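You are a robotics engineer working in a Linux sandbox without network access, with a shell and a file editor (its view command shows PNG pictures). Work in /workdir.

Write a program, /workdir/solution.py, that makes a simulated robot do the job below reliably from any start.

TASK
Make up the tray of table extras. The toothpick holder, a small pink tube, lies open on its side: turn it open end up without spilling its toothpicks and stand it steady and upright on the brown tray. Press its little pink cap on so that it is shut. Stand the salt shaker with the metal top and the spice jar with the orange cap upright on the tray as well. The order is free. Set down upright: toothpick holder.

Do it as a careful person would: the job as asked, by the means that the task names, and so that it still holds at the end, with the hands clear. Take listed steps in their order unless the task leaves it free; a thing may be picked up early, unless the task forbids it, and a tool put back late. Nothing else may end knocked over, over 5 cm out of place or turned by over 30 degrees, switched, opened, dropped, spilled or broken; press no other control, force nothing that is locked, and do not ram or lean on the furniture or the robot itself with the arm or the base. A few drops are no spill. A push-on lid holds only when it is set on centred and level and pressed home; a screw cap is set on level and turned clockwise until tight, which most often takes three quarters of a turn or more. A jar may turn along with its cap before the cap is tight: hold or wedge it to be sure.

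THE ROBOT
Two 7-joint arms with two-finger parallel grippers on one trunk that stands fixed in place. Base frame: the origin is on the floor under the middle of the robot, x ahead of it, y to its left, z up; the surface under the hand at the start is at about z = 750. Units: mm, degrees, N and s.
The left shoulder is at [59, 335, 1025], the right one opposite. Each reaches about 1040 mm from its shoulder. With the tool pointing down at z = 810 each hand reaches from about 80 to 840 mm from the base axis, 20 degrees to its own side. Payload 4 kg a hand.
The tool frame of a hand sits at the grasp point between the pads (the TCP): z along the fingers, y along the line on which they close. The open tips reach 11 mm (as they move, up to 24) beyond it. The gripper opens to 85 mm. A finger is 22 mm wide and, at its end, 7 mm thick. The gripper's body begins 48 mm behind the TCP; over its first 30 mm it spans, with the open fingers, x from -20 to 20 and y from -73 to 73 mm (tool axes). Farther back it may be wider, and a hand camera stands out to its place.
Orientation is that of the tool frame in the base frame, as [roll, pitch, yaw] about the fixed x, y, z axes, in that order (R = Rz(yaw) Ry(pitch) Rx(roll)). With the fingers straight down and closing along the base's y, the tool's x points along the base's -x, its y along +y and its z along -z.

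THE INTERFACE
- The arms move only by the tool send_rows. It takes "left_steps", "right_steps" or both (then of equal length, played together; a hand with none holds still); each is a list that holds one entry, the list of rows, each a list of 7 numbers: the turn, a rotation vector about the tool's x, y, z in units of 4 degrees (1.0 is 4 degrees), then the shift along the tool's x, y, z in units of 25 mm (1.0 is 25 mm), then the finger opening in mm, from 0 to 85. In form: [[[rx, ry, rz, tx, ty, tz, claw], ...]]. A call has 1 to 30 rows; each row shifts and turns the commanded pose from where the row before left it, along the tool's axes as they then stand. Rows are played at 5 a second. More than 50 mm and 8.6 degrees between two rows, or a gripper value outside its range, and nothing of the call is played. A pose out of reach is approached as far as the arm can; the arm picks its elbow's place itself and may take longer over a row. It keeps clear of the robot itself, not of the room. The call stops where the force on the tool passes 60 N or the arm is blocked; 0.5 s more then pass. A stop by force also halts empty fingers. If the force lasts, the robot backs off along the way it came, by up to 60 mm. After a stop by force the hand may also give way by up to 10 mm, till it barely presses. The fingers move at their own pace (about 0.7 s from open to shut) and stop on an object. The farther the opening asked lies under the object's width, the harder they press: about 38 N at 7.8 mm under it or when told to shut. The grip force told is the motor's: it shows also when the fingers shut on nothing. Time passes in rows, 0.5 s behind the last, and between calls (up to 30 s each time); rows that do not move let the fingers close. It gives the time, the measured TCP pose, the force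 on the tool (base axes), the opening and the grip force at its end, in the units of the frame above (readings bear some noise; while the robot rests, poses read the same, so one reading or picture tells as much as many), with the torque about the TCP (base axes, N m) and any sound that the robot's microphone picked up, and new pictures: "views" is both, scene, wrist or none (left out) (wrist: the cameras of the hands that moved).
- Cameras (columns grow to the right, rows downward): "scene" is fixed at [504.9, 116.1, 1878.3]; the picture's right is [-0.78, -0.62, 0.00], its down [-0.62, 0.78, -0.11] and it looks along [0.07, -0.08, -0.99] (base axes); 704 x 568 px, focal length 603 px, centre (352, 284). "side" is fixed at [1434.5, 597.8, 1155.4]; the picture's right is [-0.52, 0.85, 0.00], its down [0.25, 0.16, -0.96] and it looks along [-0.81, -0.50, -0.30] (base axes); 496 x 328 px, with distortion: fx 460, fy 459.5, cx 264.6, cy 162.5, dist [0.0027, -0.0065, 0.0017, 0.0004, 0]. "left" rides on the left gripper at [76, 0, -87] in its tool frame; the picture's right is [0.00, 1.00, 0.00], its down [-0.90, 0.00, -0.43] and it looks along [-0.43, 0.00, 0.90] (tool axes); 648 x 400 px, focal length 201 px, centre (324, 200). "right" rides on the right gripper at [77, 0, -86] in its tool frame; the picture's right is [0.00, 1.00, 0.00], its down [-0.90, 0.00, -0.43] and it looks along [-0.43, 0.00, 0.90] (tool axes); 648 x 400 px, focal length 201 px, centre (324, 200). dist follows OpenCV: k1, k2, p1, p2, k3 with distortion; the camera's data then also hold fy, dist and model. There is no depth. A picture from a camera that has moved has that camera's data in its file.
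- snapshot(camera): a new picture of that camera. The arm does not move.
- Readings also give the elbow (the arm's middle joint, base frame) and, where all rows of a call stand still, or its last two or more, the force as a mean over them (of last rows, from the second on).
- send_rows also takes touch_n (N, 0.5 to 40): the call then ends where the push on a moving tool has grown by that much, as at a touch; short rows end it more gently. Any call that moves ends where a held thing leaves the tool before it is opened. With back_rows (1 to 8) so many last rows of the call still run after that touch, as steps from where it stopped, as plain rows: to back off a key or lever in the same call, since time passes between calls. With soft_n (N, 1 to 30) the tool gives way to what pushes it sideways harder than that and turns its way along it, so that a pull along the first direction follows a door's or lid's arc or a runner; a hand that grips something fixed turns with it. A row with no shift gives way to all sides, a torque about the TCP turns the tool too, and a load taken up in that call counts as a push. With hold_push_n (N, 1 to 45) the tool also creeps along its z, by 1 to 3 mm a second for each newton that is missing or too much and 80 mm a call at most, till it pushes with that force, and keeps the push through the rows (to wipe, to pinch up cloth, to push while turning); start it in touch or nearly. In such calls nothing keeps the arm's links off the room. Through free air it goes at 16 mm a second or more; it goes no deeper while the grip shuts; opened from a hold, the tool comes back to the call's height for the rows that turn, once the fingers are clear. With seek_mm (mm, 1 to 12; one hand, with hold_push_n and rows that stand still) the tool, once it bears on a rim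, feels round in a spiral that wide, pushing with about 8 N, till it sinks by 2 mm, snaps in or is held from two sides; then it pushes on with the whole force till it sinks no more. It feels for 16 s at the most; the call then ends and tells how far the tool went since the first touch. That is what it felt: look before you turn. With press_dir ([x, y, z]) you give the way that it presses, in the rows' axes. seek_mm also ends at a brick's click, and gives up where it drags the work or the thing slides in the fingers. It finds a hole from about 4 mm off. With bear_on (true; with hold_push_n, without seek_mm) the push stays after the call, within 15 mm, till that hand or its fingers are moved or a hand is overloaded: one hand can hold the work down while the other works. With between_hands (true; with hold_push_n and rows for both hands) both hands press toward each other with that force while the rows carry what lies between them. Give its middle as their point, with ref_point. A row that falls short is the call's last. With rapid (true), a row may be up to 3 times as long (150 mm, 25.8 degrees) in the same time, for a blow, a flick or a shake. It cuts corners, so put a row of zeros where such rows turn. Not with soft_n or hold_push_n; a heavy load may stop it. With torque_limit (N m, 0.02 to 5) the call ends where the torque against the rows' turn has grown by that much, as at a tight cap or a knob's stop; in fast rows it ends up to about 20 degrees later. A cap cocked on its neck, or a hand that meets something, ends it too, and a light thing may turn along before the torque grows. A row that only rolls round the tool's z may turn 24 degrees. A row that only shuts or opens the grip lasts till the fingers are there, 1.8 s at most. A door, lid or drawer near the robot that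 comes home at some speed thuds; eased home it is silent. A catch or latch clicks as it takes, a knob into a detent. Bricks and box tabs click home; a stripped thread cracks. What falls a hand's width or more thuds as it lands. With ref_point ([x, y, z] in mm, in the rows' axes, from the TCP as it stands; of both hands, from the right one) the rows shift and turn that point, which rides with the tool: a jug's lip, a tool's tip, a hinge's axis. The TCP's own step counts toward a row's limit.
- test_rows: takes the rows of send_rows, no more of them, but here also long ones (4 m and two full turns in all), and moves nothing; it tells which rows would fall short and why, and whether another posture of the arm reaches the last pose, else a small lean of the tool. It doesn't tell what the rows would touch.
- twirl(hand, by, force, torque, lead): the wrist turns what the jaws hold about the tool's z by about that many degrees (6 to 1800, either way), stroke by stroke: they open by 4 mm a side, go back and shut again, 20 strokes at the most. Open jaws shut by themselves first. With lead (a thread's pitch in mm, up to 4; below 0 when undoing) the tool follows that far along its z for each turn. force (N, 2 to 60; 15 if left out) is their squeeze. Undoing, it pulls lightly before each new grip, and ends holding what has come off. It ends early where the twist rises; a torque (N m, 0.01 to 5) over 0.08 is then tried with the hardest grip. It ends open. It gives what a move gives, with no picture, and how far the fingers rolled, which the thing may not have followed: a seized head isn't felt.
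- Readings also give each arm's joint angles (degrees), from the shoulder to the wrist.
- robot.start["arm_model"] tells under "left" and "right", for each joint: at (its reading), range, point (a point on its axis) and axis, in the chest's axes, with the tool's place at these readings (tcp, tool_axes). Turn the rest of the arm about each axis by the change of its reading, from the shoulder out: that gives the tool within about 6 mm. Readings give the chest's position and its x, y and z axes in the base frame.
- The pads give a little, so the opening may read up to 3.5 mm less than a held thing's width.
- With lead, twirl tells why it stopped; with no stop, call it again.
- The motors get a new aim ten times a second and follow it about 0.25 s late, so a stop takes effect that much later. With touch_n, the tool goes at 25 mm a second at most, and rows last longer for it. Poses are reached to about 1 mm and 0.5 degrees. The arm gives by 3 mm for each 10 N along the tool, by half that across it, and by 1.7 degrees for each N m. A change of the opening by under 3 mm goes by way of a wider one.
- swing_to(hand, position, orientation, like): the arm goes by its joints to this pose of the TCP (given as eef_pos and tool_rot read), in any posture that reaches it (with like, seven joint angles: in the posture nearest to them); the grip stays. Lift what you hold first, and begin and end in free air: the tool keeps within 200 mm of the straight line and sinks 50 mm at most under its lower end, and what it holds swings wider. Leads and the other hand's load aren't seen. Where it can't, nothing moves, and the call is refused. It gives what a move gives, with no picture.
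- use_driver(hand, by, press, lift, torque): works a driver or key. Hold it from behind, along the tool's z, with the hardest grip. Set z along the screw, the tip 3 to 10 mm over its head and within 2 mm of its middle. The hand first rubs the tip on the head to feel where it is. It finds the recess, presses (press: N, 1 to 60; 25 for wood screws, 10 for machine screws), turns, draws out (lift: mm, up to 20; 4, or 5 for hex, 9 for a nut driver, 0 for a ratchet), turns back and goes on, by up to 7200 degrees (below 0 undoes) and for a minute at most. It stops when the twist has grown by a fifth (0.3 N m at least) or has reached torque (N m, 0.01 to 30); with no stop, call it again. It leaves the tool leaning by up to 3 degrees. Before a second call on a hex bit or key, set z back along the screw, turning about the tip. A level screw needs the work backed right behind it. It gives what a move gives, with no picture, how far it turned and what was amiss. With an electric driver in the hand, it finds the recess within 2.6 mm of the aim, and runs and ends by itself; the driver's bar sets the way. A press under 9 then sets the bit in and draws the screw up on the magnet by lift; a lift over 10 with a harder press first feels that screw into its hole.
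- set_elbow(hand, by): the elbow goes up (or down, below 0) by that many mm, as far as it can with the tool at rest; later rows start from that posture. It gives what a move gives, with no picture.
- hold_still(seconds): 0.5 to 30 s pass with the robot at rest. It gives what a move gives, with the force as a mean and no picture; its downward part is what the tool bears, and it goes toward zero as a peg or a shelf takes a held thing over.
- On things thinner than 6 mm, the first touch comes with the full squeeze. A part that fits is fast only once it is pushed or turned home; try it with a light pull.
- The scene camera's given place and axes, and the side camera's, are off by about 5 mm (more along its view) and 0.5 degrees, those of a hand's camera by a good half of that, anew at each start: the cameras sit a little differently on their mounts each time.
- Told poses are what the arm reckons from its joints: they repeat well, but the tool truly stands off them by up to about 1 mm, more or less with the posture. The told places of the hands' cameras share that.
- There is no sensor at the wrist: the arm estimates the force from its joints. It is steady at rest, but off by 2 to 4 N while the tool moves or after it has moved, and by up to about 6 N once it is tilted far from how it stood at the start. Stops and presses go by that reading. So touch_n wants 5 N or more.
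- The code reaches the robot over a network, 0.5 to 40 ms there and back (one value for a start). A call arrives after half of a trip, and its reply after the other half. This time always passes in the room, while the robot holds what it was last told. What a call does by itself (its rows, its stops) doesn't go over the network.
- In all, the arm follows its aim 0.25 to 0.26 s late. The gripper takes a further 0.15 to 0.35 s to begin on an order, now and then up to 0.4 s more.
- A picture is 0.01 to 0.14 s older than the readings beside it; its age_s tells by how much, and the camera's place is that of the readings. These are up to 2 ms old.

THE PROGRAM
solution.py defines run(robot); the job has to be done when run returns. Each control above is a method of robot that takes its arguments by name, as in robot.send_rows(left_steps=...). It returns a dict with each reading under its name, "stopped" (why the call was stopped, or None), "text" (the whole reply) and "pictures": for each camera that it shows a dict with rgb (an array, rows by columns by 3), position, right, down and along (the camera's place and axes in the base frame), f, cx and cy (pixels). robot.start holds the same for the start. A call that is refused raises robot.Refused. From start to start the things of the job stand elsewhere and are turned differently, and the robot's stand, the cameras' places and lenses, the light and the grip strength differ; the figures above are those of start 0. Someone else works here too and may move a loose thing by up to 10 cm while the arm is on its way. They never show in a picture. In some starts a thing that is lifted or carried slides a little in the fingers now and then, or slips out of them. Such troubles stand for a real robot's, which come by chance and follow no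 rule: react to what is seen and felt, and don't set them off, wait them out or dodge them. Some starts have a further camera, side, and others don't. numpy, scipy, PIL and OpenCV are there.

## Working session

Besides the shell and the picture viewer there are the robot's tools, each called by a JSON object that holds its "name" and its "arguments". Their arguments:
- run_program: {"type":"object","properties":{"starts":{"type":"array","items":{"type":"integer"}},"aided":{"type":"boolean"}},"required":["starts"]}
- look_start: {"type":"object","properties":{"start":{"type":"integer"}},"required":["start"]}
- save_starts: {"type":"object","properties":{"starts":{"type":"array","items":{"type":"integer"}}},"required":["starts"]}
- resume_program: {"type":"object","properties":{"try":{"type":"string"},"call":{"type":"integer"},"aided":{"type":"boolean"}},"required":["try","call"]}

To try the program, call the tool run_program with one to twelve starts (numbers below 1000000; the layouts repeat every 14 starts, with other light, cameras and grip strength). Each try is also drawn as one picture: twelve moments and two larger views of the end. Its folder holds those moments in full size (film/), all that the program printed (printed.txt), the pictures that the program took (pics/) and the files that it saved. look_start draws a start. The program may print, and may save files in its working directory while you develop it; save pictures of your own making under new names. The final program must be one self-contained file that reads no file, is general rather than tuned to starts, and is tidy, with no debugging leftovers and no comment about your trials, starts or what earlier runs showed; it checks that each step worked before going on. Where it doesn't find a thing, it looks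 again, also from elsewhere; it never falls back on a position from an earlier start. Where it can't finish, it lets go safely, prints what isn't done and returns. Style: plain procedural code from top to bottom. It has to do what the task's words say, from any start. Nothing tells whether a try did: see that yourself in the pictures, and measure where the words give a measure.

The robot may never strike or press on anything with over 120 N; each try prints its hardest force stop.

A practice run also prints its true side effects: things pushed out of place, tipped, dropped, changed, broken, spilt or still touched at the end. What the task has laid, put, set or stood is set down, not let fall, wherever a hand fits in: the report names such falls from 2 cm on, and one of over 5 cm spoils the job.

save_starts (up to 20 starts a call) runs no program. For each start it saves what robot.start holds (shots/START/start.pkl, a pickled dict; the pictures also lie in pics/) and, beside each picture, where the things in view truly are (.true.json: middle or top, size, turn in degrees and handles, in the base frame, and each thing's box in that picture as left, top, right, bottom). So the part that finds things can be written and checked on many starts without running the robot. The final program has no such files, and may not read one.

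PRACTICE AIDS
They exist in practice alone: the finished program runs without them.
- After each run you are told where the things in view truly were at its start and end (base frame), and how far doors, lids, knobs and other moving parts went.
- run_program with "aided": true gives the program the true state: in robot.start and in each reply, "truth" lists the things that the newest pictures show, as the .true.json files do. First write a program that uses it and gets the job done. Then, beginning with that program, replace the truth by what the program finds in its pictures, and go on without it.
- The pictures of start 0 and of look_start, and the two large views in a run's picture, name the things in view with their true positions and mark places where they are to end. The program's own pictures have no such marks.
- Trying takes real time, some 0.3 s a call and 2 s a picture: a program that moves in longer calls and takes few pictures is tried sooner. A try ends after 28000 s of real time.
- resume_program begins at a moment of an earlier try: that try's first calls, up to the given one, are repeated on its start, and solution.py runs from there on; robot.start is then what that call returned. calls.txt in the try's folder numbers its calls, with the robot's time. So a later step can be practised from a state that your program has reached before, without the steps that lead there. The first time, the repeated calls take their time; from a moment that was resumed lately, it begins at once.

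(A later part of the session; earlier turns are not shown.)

View /workdir/v/scene0.png

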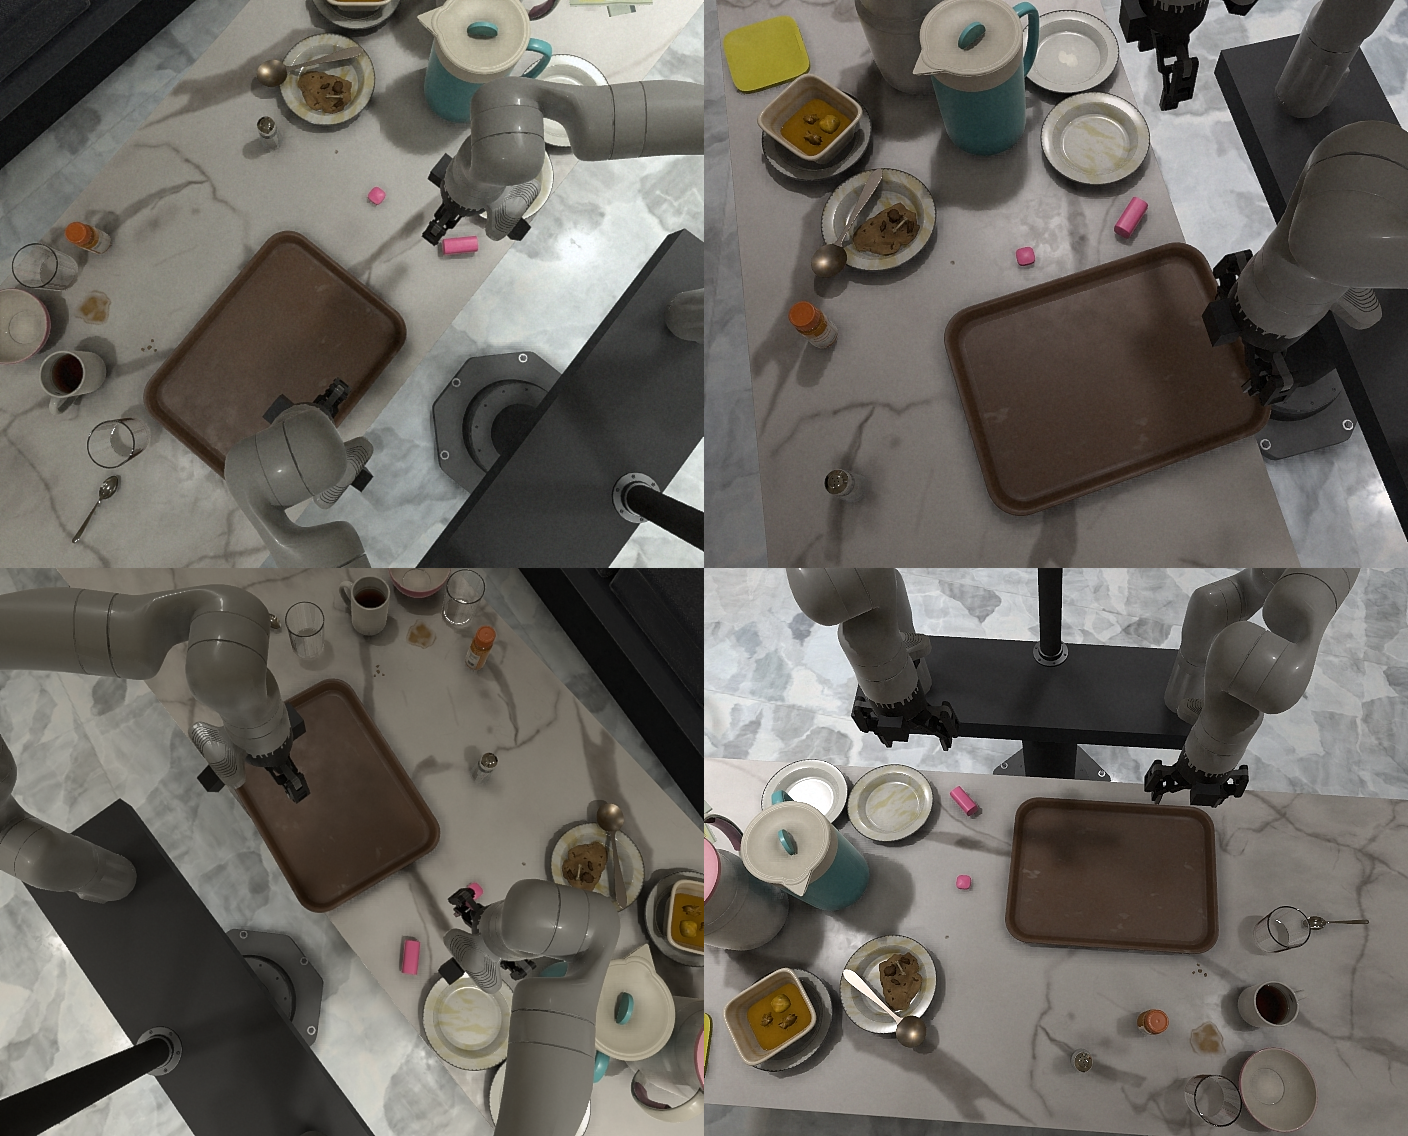

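View /workdir/v/scene4.png

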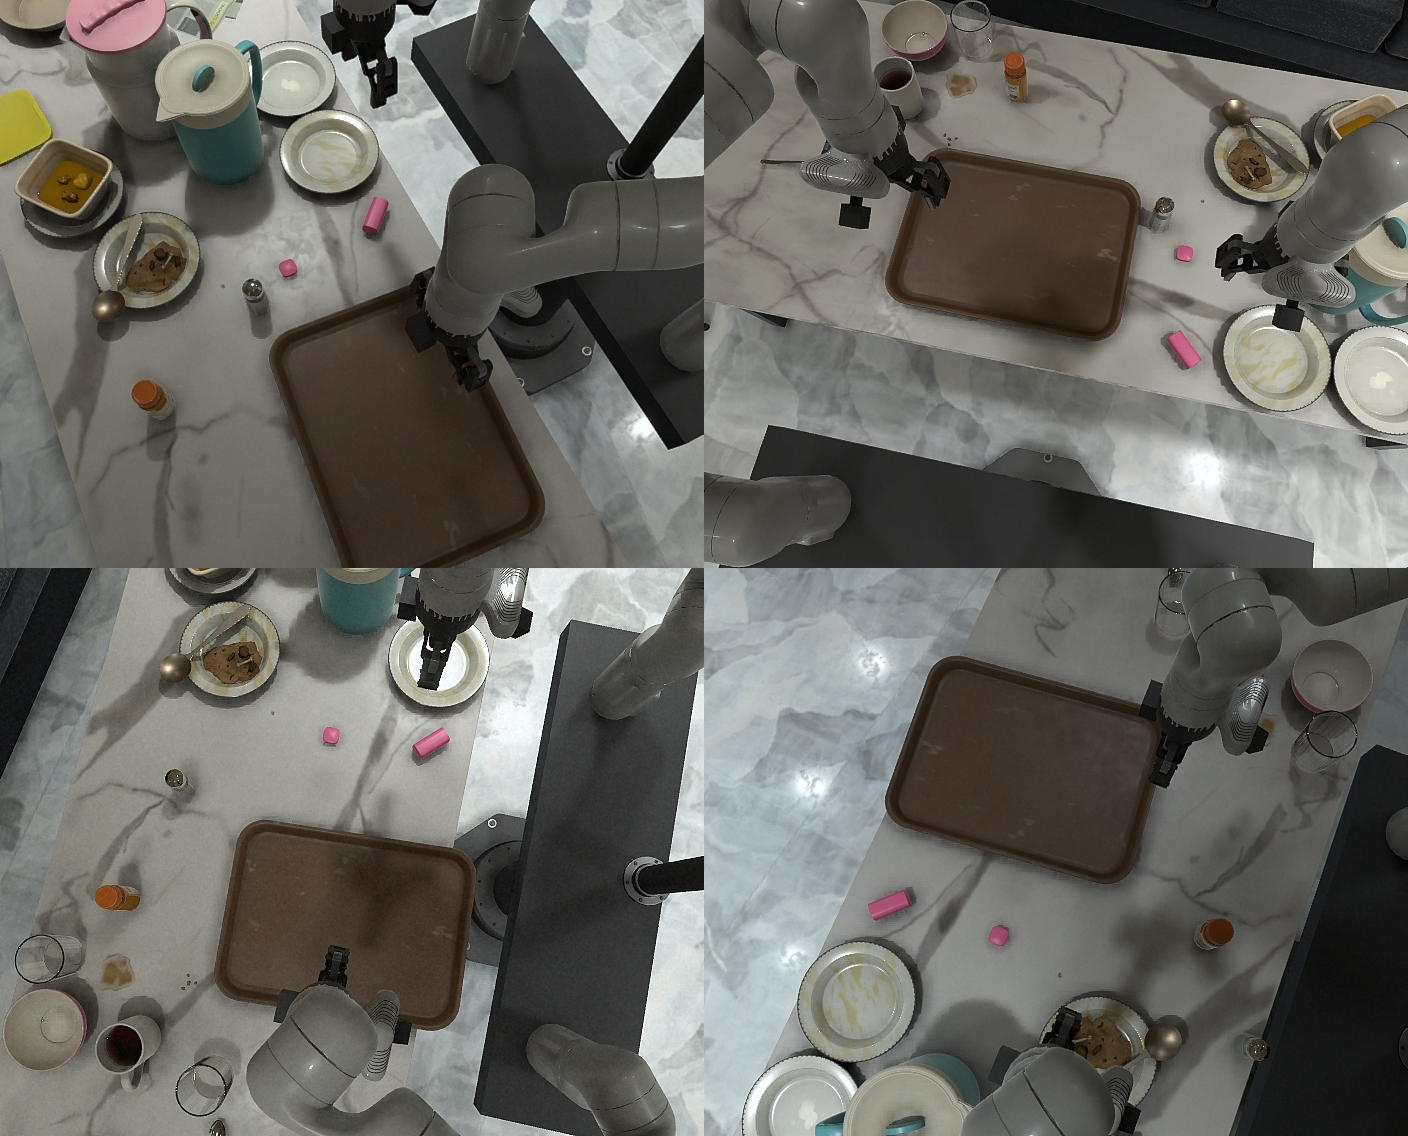

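View /workdir/v/scene8.png

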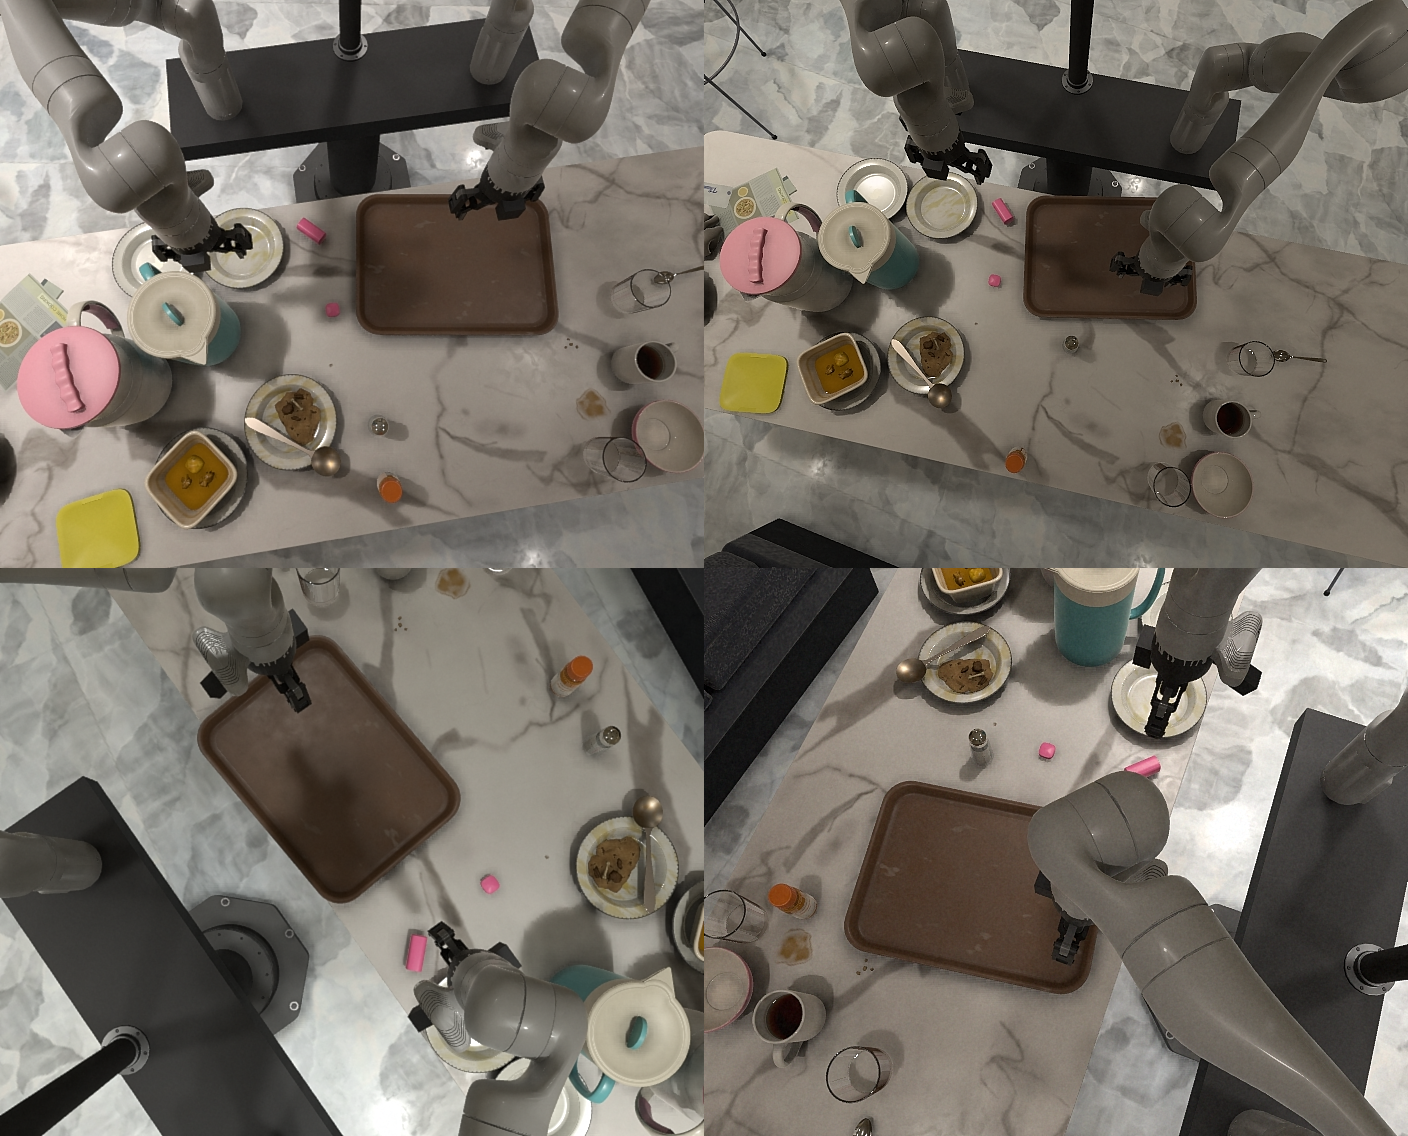

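View /workdir/v/scene12.png

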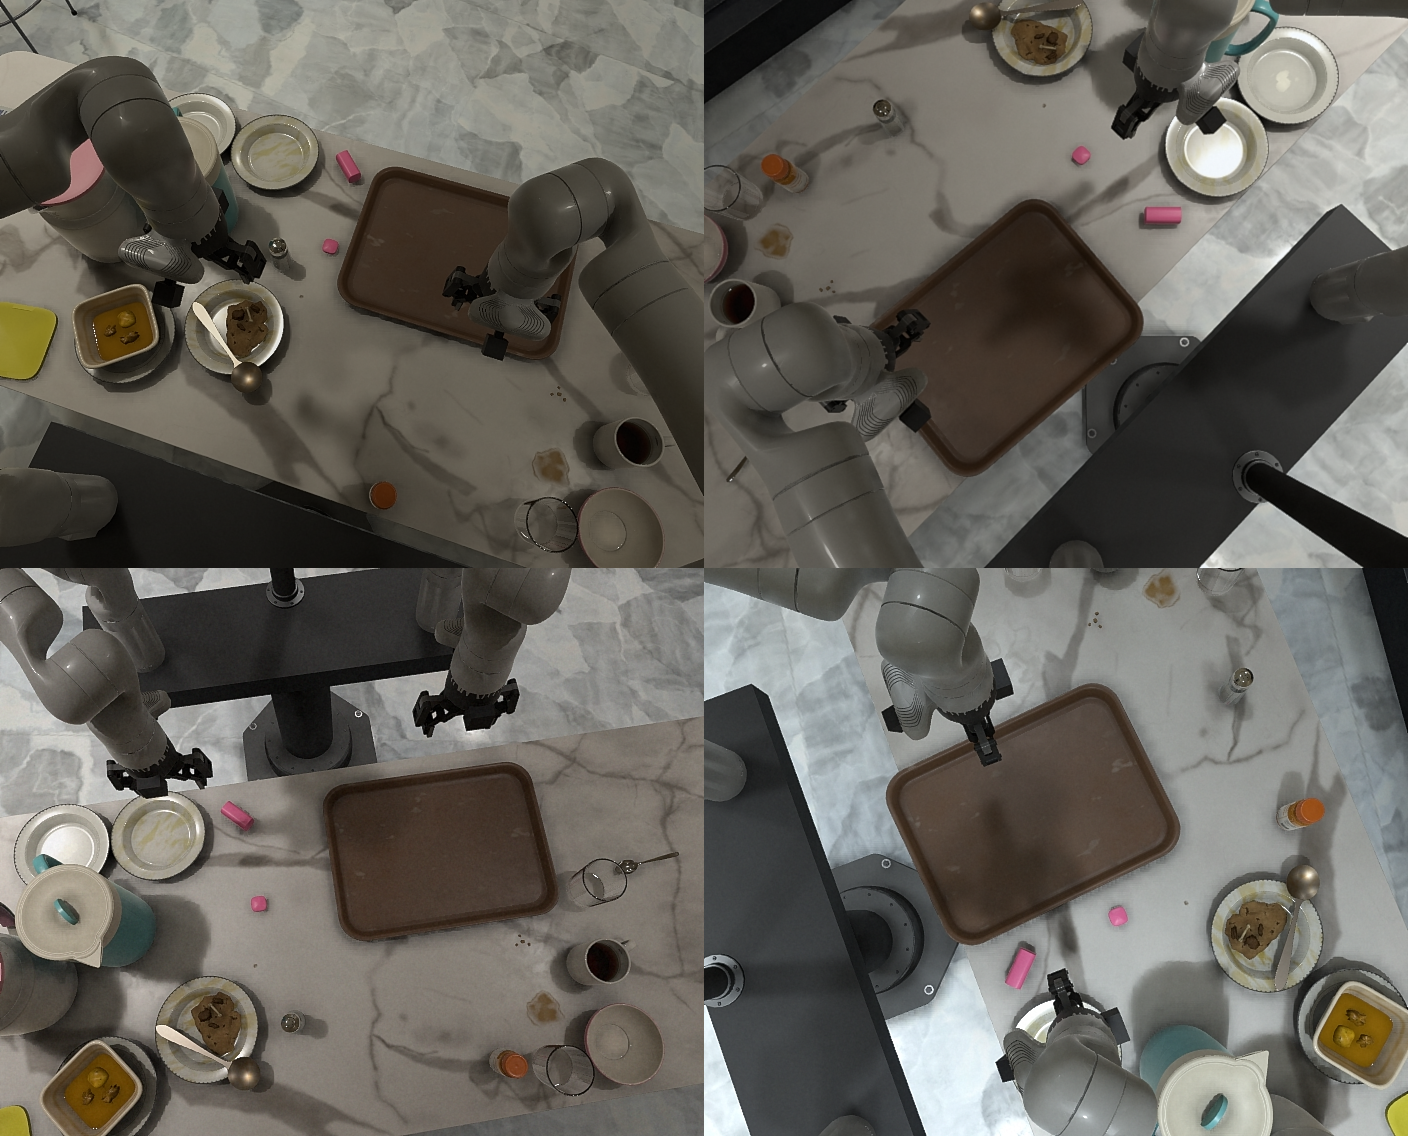

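```bash
cd /workdir; cat > crops.py <<'E'
from PIL import Image, ImageDraw
import pickle,json,sys
names=sys.argv[1].split(',');starts=eval(sys.argv[2]);cams=sys.argv[3].split(',')
tiles=[]
for s in starts:
    d=pickle.load(open(f'shots/{s}/start.pkl','rb'))
    for c in cams:
        if c not in d['pictures']: continue
        for t in json.load(open(f'shots/{s}/pics/000_{c}.true.json'))['things']:
            if any(n in t['name'] for n in names):
                l,tp,r,b=t['box'];cx,cy=(l+r)//2,(tp+b)//2;h=32
                im=Image.fromarray(d['pictures'][c]['rgb']).crop((cx-h,cy-h,cx+h,cy+h)).resize((192,192),Image.BICUBIC)
                ImageDraw.Draw(im).text((2,2),f'{s} {c}',fill=(255,255,0));tiles.append(im)
n=8;o=Image.new('RGB',(192*n,192*((len(tiles)+n-1)//n)))
for j,i in enumerate(tiles): o.paste(i,((j%n)*192,(j//n)*192))
o.save('v/crops.png')
E
python3 crops.py holder "[0,3,7,8,12,13]" scene,right,left,side
```

```text
(no output)
```

View /workdir/v/crops.png

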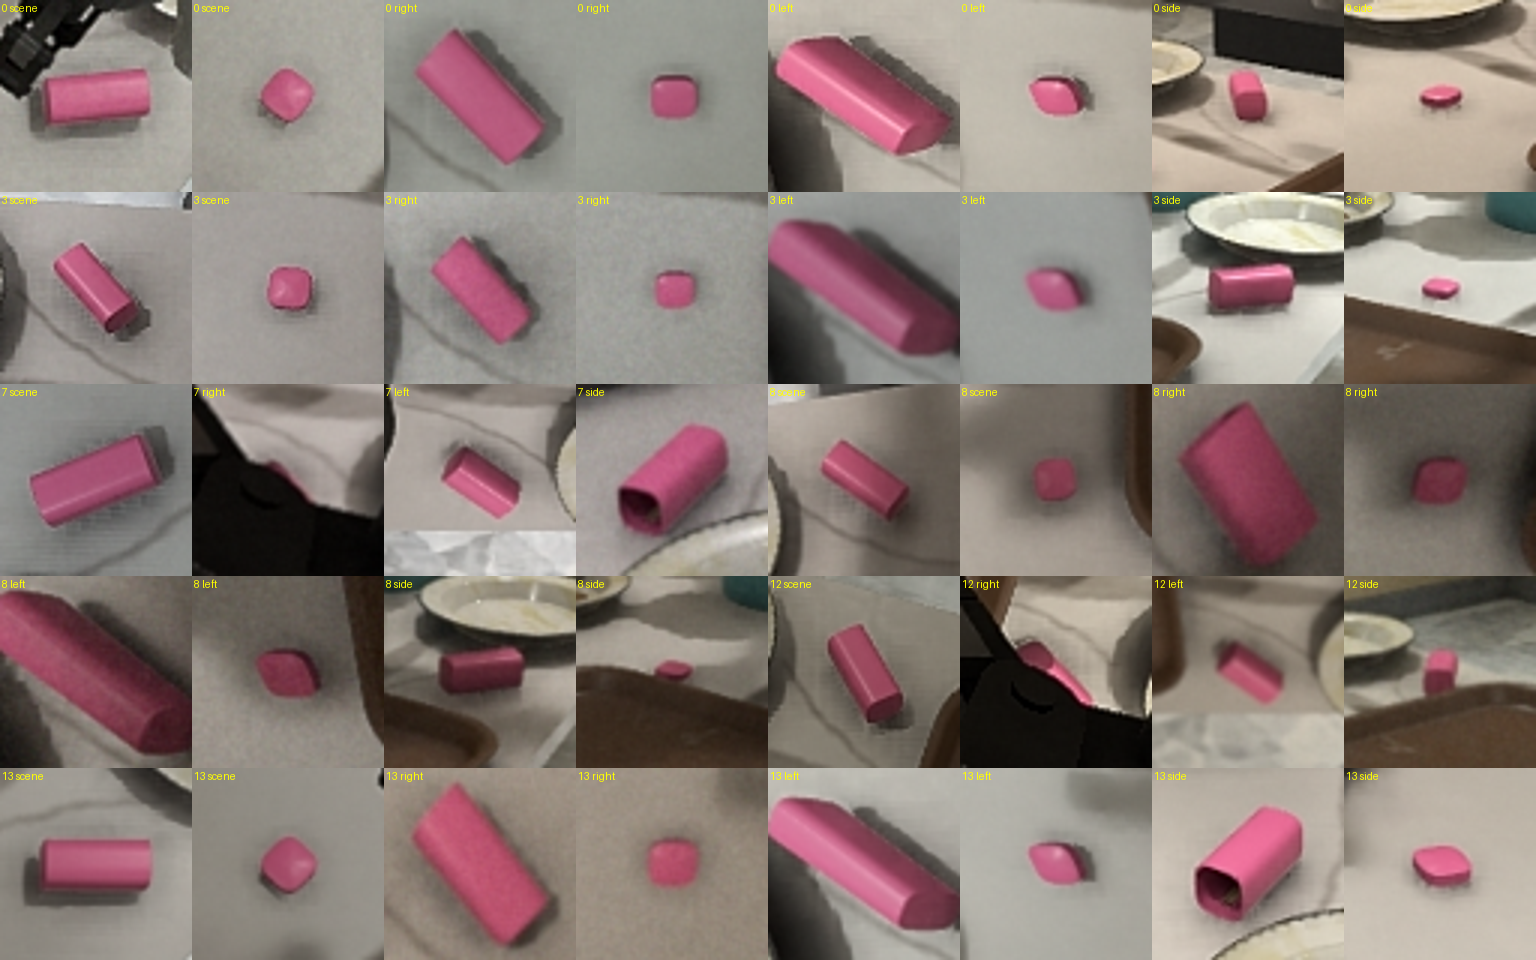

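```bash
cd /workdir; cat > base.py <<'E'
import numpy as np, pickle
from scipy.spatial.transform import Rotation as Rot
np.set_printoptions(precision=2,suppress=True,linewidth=150)
def pose(r,h):
    return np.array(r[h+'_eef_pos'],float), Rot.from_euler('xyz',r[h+'_tool_rot'],degrees=True).as_matrix()
def frame(z,x):
    z=np.array(z,float);z/=np.linalg.norm(z);x=np.array(x,float);x-=z*(x@z);x/=np.linalg.norm(x)
    return np.column_stack([x,np.cross(z,x),z])
def line_rows(p0,R0,p1,R1,claw,mm=30,deg=7):
    rv=Rot.from_matrix(R0.T@R1).as_rotvec()
    n=max(1,int(np.ceil(max(np.linalg.norm(p1-p0)/mm,np.degrees(np.linalg.norm(rv))/deg))))
    rows=[]
    for i in range(n):
        Ri=R0@Rot.from_rotvec(rv*i/n).as_matrix()
        rows.append([*(np.degrees(rv)/n/4),*(Ri.T@(p1-p0)/n/25),claw])
    return [[float(v) for v in r] for r in rows]
class S: pass
def go(robot,h,p,R,claw=85,mm=30,deg=7,verbose=False,**kw):
    p0,R0=pose(S.r,h)
    rows=line_rows(p0,R0,np.array(p,float),R,claw,mm,deg)
    for i in range(0,len(rows),30):
        k=dict(kw)
        if i+30<len(rows): k.pop('views',None)
        S.r=robot.send_rows(**{h+'_steps':[rows[i:i+30]]},**k)
        if S.r['stopped']: break
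    p1,R1=pose(S.r,h)
    print('go',h,np.array(p),'err',p1-p,np.degrees(Rot.from_matrix(R1@R.T).as_rotvec()),S.r['stopped'],'t',S.r['t'],'q',S.r[h+'_joint angles'],'F',S.r[h+'_contact_force'],'w',S.r[h+'_width'])
    if verbose: print(S.r['text'])
    return S.r
def down(yaw=0,tilt=0):
    return Rot.from_euler('z',yaw,degrees=True).as_matrix()@Rot.from_euler('y',-tilt,degrees=True).as_matrix()@np.diag([-1.,1,-1])
E
cat > e1.py <<'E'
def run(robot):
    S.r=robot.start
    print([m for m in dir(robot) if not m.startswith('_')])
    print(robot.start.get('truth'))
    r=go(robot,'right',[560,-140,860],down(),verbose=True,views='wrist')
    print(r.keys())
    go(robot,'right',[655,-140,800],down(),views='wrist')
    go(robot,'right',[660,-140,780],down(),claw=45,views='wrist')
    go(robot,'right',[560,-140,860],down())
    go(robot,'right',[440,-170,830],down(45),views='wrist')
    go(robot,'right',[520,-100,1000],down())
    # left hand looks at the right hand
    print(robot.test_rows(left_steps=[line_rows(*pose(S.r,'left'),np.array([520,150,1050.]),frame([0,-1,-.3],[-1,0,0]),85,1000,100)]))
    go(robot,'left',[520,110,1040],frame([0,-1,-.0],[0,0,-1]),views='both')
    go(robot,'right',[520,-100,1000],down(90),views='both')
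    go(robot,'right',[520,-100,1000],down(0),claw=0,views='both')
    print(robot.snapshot(camera='left')['text'])
    print(robot.hold_still(seconds=1)['text'])
E
cat base.py e1.py > solution.py
```

```text
(no output)
```

{"name": "run_program", "arguments": {"starts": [0], "aided": true}}

```text
start 0: the program ran to its end; ended at 22 s after 12 calls; force stops 0; side effects: none; picture: runs/002_start0/film.png
truly, at the start (base frame, mm): toothpick holder middle [479.0, -161.0, 764.0], turned -45.0 degrees; canteen tray middle [606.0, 224.0, 761.0], turned 90.0 degrees; salt shaker middle [888.0, -100.0, 794.0], turned -84.0 degrees; spice jar middle [1013.0, 260.0, 800.0], turned 6.0 degrees; holder cap middle [660.0, -140.0, 755.0], turned -90.0 degrees; curry plate middle [496.0, -317.0, 764.0], turned -50.0 degrees; jug lid middle [682.0, -402.0, 970.0], turned 28.0 degrees; water jug middle [660.0, -414.0, 859.0], turned 28.0 degrees; chicken scrap middle [830.0, -232.0, 765.0], turned -117.0 degrees; chicken bone middle [845.0, -239.0, 766.0], turned -142.0 degrees; chicken scrap middle [851.0, -259.0, 767.0], turned -70.0 degrees; flatbread piece middle [865.0, -242.0, 758.0]; chicken scrap middle [872.0, -245.0, 765.0], turned -105.0 degrees; yoghurt plate middle [496.0, -505.0, 764.0], turned -15.0 degrees; tumbler middle [730.0, 495.0, 796.0], turned -90.0 degrees; bread plate middle [875.0, -255.0, 764.0], turned -80.0 degrees
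truly, at the end (base frame, mm): toothpick holder middle [479.0, -161.0, 764.0], turned -45.0 degrees; canteen tray middle [608.0, 222.0, 761.0], turned 90.0 degrees; salt shaker middle [888.0, -100.0, 794.0], turned -84.0 degrees; spice jar middle [1013.0, 260.0, 800.0], turned 6.0 degrees; holder cap middle [660.0, -140.0, 755.0], turned -90.0 degrees; curry plate middle [496.0, -317.0, 764.0], turned -50.0 degrees; jug lid middle [682.0, -402.0, 970.0], turned 28.0 degrees; water jug middle [660.0, -414.0, 859.0], turned 28.0 degrees; chicken scrap middle [830.0, -232.0, 765.0], turned -117.0 degrees; chicken bone middle [845.0, -239.0, 766.0], turned -142.0 degrees; chicken scrap middle [851.0, -259.0, 767.0], turned -70.0 degrees; flatbread piece middle [865.0, -242.0, 758.0]; chicken scrap middle [872.0, -245.0, 765.0], turned -105.0 degrees
[750.0, 778.0]}, {'name': 'jug lid', 'centre': [682.0, -402.0, 970.0], 'size': [182.0, 149.0, 29.0], 'yaw': 28.0, 'tilt': 0, 'foot_top_z': [955.0, 984.0]}, {'name': 'water jug', 'centre': [660.0, -414.0, 859.0], 'size': [229.0, 150.0, 218.0], 'yaw': 28.0, 'tilt': 0, 'foot_top_z': [750.0, 968.0], 'handles': [[564.0, -466.0, 890.0]]}, {'name': 'chicken scrap', 'centre': [830.0, -232.0, 765.0], 'size': [26.0, 12.0, 7.0], 'yaw': -117.0, 'tilt': 9, 'foot_top_z': [760.0, 770.0]}, {'name': 'chicken bone', 'centre': [845.0, -239.0, 766.0], 'size': [33.0, 6.0, 6.0], 'yaw': -142.0, 'tilt': 7, 'foot_top_z': [762.0, 770.0]}, {'name': 'tumbler', 'centre': [730.0, 495.0, 796.0], 'size': [80.0, 78.0, 92.0], 'yaw': -90.0, 'tilt': 0, 'foot_top_z': [750.0, 842.0]}, {'name': 'chicken scrap', 'centre': [851.0, -259.0, 767.0], 'size': [26.0, 22.0, 11.0], 'yaw': -70.0, 'tilt': 6, 'foot_top_z': [760.0, 774.0]}, {'name': 'flatbread piece', 'centre':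 [865.0, -242.0, 758.0], 'corners': [[918.0, -251.0, 757.0], [919.0, -224.0, 758.0], [814.0, -228.0, 768.0], [843.0, -285.0, 757.0]], 'top_z': 769.0}, {'name': 'chicken scrap', 'centre': [872.0, -245.0, 765.0], 'size': [23.0, 10.0, 8.0], 'yaw': -105.0, 'tilt': 7, 'foot_top_z': [760.0, 771.0]}], 'pictures': {}}
go left [ 520  110 1040] err [-7.  22.9 -2.3] [13.7  14.09 13.66] None t 14.4 q [-13.5, 121.2, -175.4, 113.6, 92.5, 100.9, 175.2] F [0.4, -1.5, -0.6] w 85.3
go right [ 520 -100 1000] err [-0.7  0.2 -1. ] [  0.15  -0.33 -17.7 ] None t 17.4 q [-3.7, 72.4, -114.4, 74.1, 78.5, 117.3, 175.4] F [0.3, -1.1, 0.5] w 85.3
go right [ 520 -100 1000] err [-0.8  0.1  0. ] [-0.2  0.3  0. ] None t 20.2 q [-7.4, 57.6, -89.7, 72.8, 58.4, 99.1, 112.2] F [-0.5, 0.1, 2.5] w 0.0
taken
t: 21.8
left_eef_pos: [512.9, 133.2, 1038.1]
left_tool_rot: [-141.2, 70.4, 142.6]
left_contact_force: [-0.5, -2.2, 0.9]
left_mean force: [-0.98, -2.06, 1.32]
left_wrist_torque: [0.19, 0.11, -0.16]
left_width: 85.3
left_gripper_force: 0.1
left_joint angles: [-13.6, 121.1, -175.3, 113.5, 92.5, 100.9, 175.2]
left_elbow: [406.0, 432.0, 808.1]
right_eef_pos: [519.1, -99.9, 1000.0]
right_tool_rot: [-179.8, -0.3, -179.9]
right_contact_force: [0.0, -0.1, 1.9]
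right_mean force: [-0.2, -0.02, 2.16]
right_wrist_torque: [-0.05, -0.15, -0.03]
right_width: 0.0
right_gripper_force: 28.6
right_joint angles: [-7.4, 57.6, -89.7, 72.8, 58.4, 99.1, 112.3]
right_elbow: [407.2, -387.1, 1256.0]
chest position: [0.0, -0.1, 1024.8]
chest axes: [[1.0, 0.0, 0.0], [0.0, 1.0, 0.0], [0.0, 0.0, 1.0]]
```

```bash
cd /workdir; ls runs runs/002_start0 runs/002_start0/pics; cut -c1-330 runs/002_start0/printed.txt | head -50; cat runs/002_start0/calls.txt | cut -c1-200
```

```text
runs:
002_start0

runs/002_start0:
calls.txt
film
film.png
pics
printed.txt
solution.py

runs/002_start0/pics:
000_left.json
000_left.png
000_right.json
000_right.png
000_scene.json
000_scene.png
000_side.json
000_side.png
001_right.json
001_right.png
002_right.json
002_right.png
003_right.json
003_right.png
006_right.json
006_right.png
009_left.json
009_left.png
009_scene.json
009_scene.png
010_right.json
010_right.png
010_scene.json
010_scene.png
011_right.json
011_right.png
011_scene.json
011_scene.png
012_left.json
012_left.png
['Refused', 'start']
[{'name': 'toothpick holder', 'centre': [479.0, -161.0, 764.0], 'size': [29.0, 29.0, 62.0], 'yaw': -45.0, 'tilt': 90, 'foot_top_z': [750.0, 779.0]}, {'name': 'canteen tray', 'centre': [606.0, 224.0, 761.0], 'size': [430.0, 320.0, 22.0], 'yaw': 90.0, 'tilt': 0, 'foot_top_z': [750.0, 772.0]}, {'name': 'salt shaker', 'centre': [888
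go right [ 560 -140  860] err [-0.2  0.1  0.1] [0.2 0.  0.1] None t 1.6 q [0.9, 46.0, -35.9, 82.3, 28.7, 60.9, 137.7] F [0.4, 0.3, 1.2] w 85.3
t: 1.6
left_eef_pos: [491.3, 231.9, 1024.5]
left_tool_rot: [-180.0, -0.1, 180.0]
left_contact_force: [1.5, -2.0, 1.9]
left_wrist_torque: [0.3, 0.25, -0.06]
left_width: 85.3
left_gripper_force: 0.1
left_joint angles: [-13.4, 24.2, -39.0, 85.6, 15.5, 75.7, 153.0]
left_elbow: [223.1, 375.9, 1410.0]
right_eef_pos: [559.8, -139.9, 860.1]
right_tool_rot: [179.8, 0.0, -179.9]
right_contact_force: [0.4, 0.3, 1.2]
right_wrist_torque: [-0.02, 0.08, -0.04]
right_width: 85.3
right_gripper_force: 0.0
right_joint angles: [0.9, 46.0, -35.9, 82.3, 28.7, 60.9, 137.7]
right_elbow: [359.9, -332.1, 1319.9]
right joints allow a turn about the tool's z of: [360.0, -60.0]
chest position: [0.0, -0.1, 1024.8]
chest axes: [[1.0, 0.0, 0.0], [0.0, 1.0, 0.0], [0.0, 0.0, 1.0]]
dict_keys(['stopped', 'text', 't', 'left_eef_pos', 'left_tool_rot', 'left_contact_force', 'left_wrist_torque', 'left_width', 'left_gripper_force', 'left_joint angles', 'left_elbow', 'right_eef_pos', 'right_tool_rot', 'right_contact_force', 'right_wrist_torque', 'right_width', 'right_gripper_force', 'right_joint angles', 'right_e
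go right [ 655 -140  800] err [ 0.4 -0.5 -0.2] [-0.2 -0.   0.1] None t 2.9 q [3.9, 60.5, -33.0, 61.6, 31.5, 66.0, 144.5] F [0.0, -1.1, 1.0] w 85.3
go right [ 660 -140  780] err [0.1 0.  0.3] [-0.  -0.1 -0.4] None t 4.1 q [4.1, 62.4, -32.4, 61.2, 31.9, 64.3, 144.1] F [0.8, -1.3, 0.7] w 45.1
go right [ 560 -140  860] err [-0.6 -0.8  0.4] [-0.1 -0.2  0.1] None t 5.7 q [0.9, 45.9, -36.0, 82.6, 29.1, 60.8, 137.3] F [1.0, -0.6, 1.9] w 85.3
go right [ 440 -170  830] err [-0.3  0.7  1.4] [ 0.   -0.14  0.3 ] None t 7.6 q [-8.7, 40.8, -47.8, 109.3, 40.5, 48.3, 164.6] F [0.0, -1.0, 1.3] w 85.3
go right [ 520 -100 1000] err [ 1.6 -0.2 -0.8] [ 0.   0.6 -0.1] None t 9.6 q [3.9, 36.6, -41.6, 72.8, 23.3, 79.6, 135.8] F [1.0, -1.6, 0.8] w 85.3
{'stopped': None, 'text': 'every row is in reach', 'every row is in reach': '', 'truth': [{'name': 'toothpick holder', 'centre': [479.0, -161.0, 764.0], 'size': [29.0, 29.0, 62.0], 'yaw': -45.0, 'tilt': 90, 'foot_top_z': [750.0, 779.0]}, {'name': 'canteen tray', 'centre': [606.0, 224.0, 761.0], 'size': [430.0, 320.0, 22.0], 'yaw
go left [ 520  110 1040] err [-7.  22.9 -2.3] [13.7  14.09 13.66] None t 14.4 q [-13.5, 121.2, -175.4, 113.6, 92.5, 100.9, 175.2] F [0.4, -1.5, -0.6] w 85.3
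go right [ 520 -100 1000] err [-0.7  0.2 -1. ] [  0.15  -0.33 -17.7 ] None t 17.4 q [-3.7, 72.4, -114.4, 74.1, 78.5, 117.3, 175.4] F [0.3, -1.1, 0.5] w 85.3
go right [ 520 -100 1000] err [-0.8  0.1  0. ] [-0.2  0.3  0. ] None t 20.2 q [-7.4, 57.6, -89.7, 72.8, 58.4, 99.1, 112.2] F [-0.5, 0.1, 2.5] w 0.0
taken
t: 21.8
left_eef_pos: [512.9, 133.2, 1038.1]
left_tool_rot: [-141.2, 70.4, 142.6]
left_contact_force: [-0.5, -2.2, 0.9]
left_mean force: [-0.98, -2.06, 1.32]
left_wrist_torque: [0.19, 0.11, -0.16]
left_width: 85.3
left_gripper_force: 0.1
left_joint angles: [-13.6, 121.1, -175.3, 113.5, 92.5, 100.9, 175.2]
left_elbow: [406.0, 432.0, 808.1]
right_eef_pos: [519.1, -99.9, 1000.0]
right_tool_rot: [-179.8, -0.3, -179.9]
right_contact_force: [0.0, -0.1, 1.9]
right_mean force: [-0.2, -0.02, 2.16]
right_wrist_torque: [-0.05, -0.15, -0.03]
right_width: 0.0
1 1.6 s send_rows
2 2.9 s send_rows
3 4.1 s send_rows
4 5.7 s send_rows
5 7.6 s send_rows
6 9.6 s send_rows
7 9.6 s test_rows
8 14.4 s send_rows
9 17.4 s send_rows
10 20.2 s send_rows
11 20.2 s snapshot
12 21.8 s hold_still
```

View /workdir/runs/002_start0/film.png

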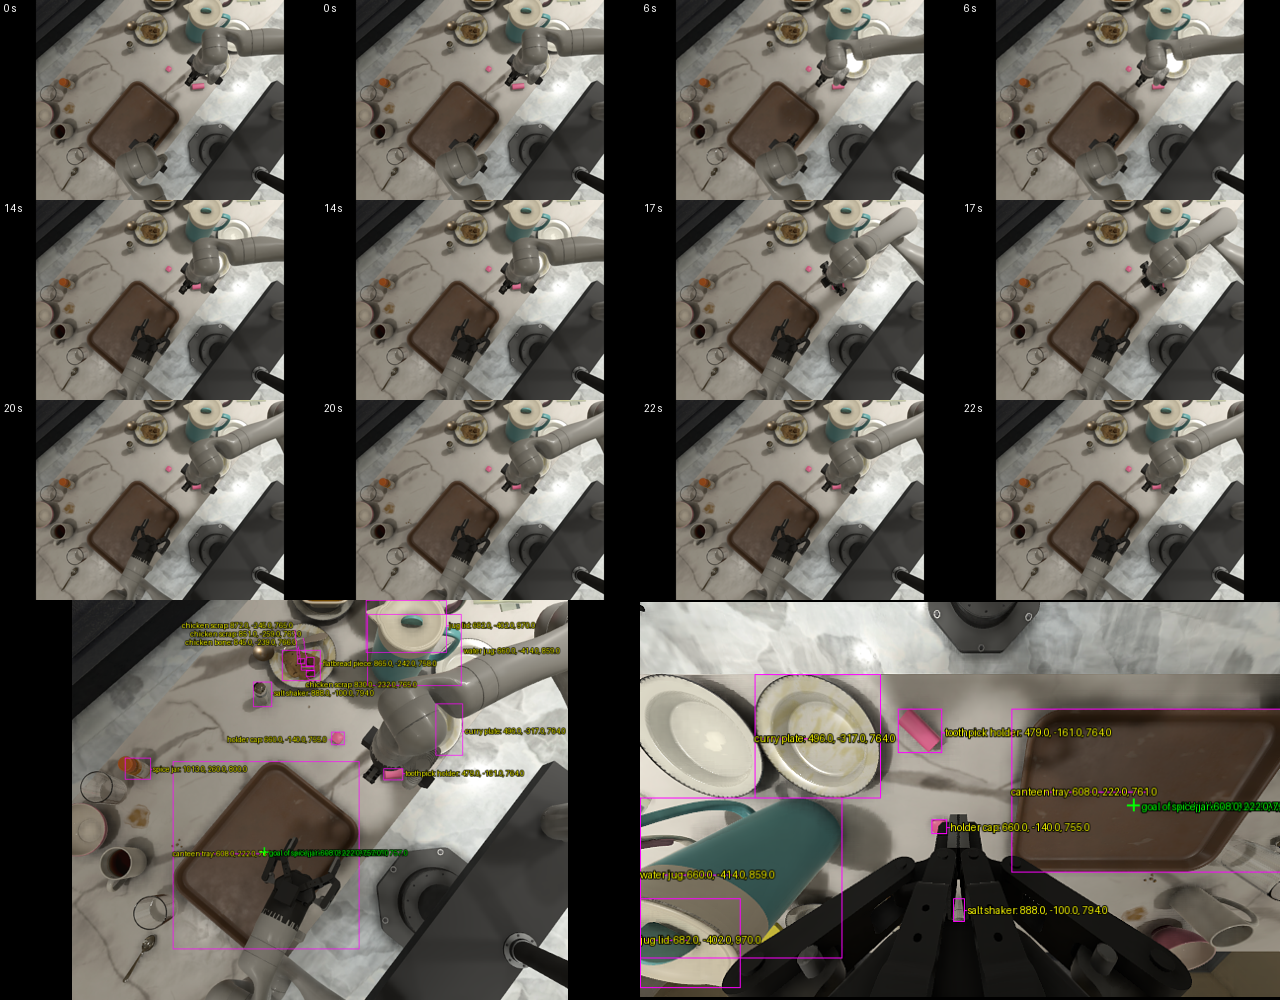

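```bash
cd /workdir; cat > mont.py <<'E'
import sys
from PIL import Image, ImageDraw
# mont.py out ncols scale [crop=l,t,r,b] files...
out,n,sc=sys.argv[1],int(sys.argv[2]),float(sys.argv[3]);fs=sys.argv[4:];crop=None
if fs[0].startswith('crop='): crop=eval(fs[0][5:]);fs=fs[1:]
ims=[]
for f in fs:
    i=Image.open(f).convert('RGB')
    if crop:i=i.crop(crop)
    i=i.resize((int(i.width*sc),int(i.height*sc)),Image.BICUBIC);ImageDraw.Draw(i).text((2,2),f[-32:],fill=(255,255,0));ims.append(i)
W=max(i.width for i in ims);H=max(i.height for i in ims)
o=Image.new('RGB',(W*n,H*((len(ims)+n-1)//n)))
for j,i in enumerate(ims): o.paste(i,((j%n)*W,(j//n)*H))
o.save(out)
E
P=runs/002_start0/pics; python3 mont.py v/m.png 2 1.2 $P/002_right.png $P/003_right.png $P/006_right.png $P/009_left.png $P/012_left.png $P/011_right.png
```

```text
(no output)
```

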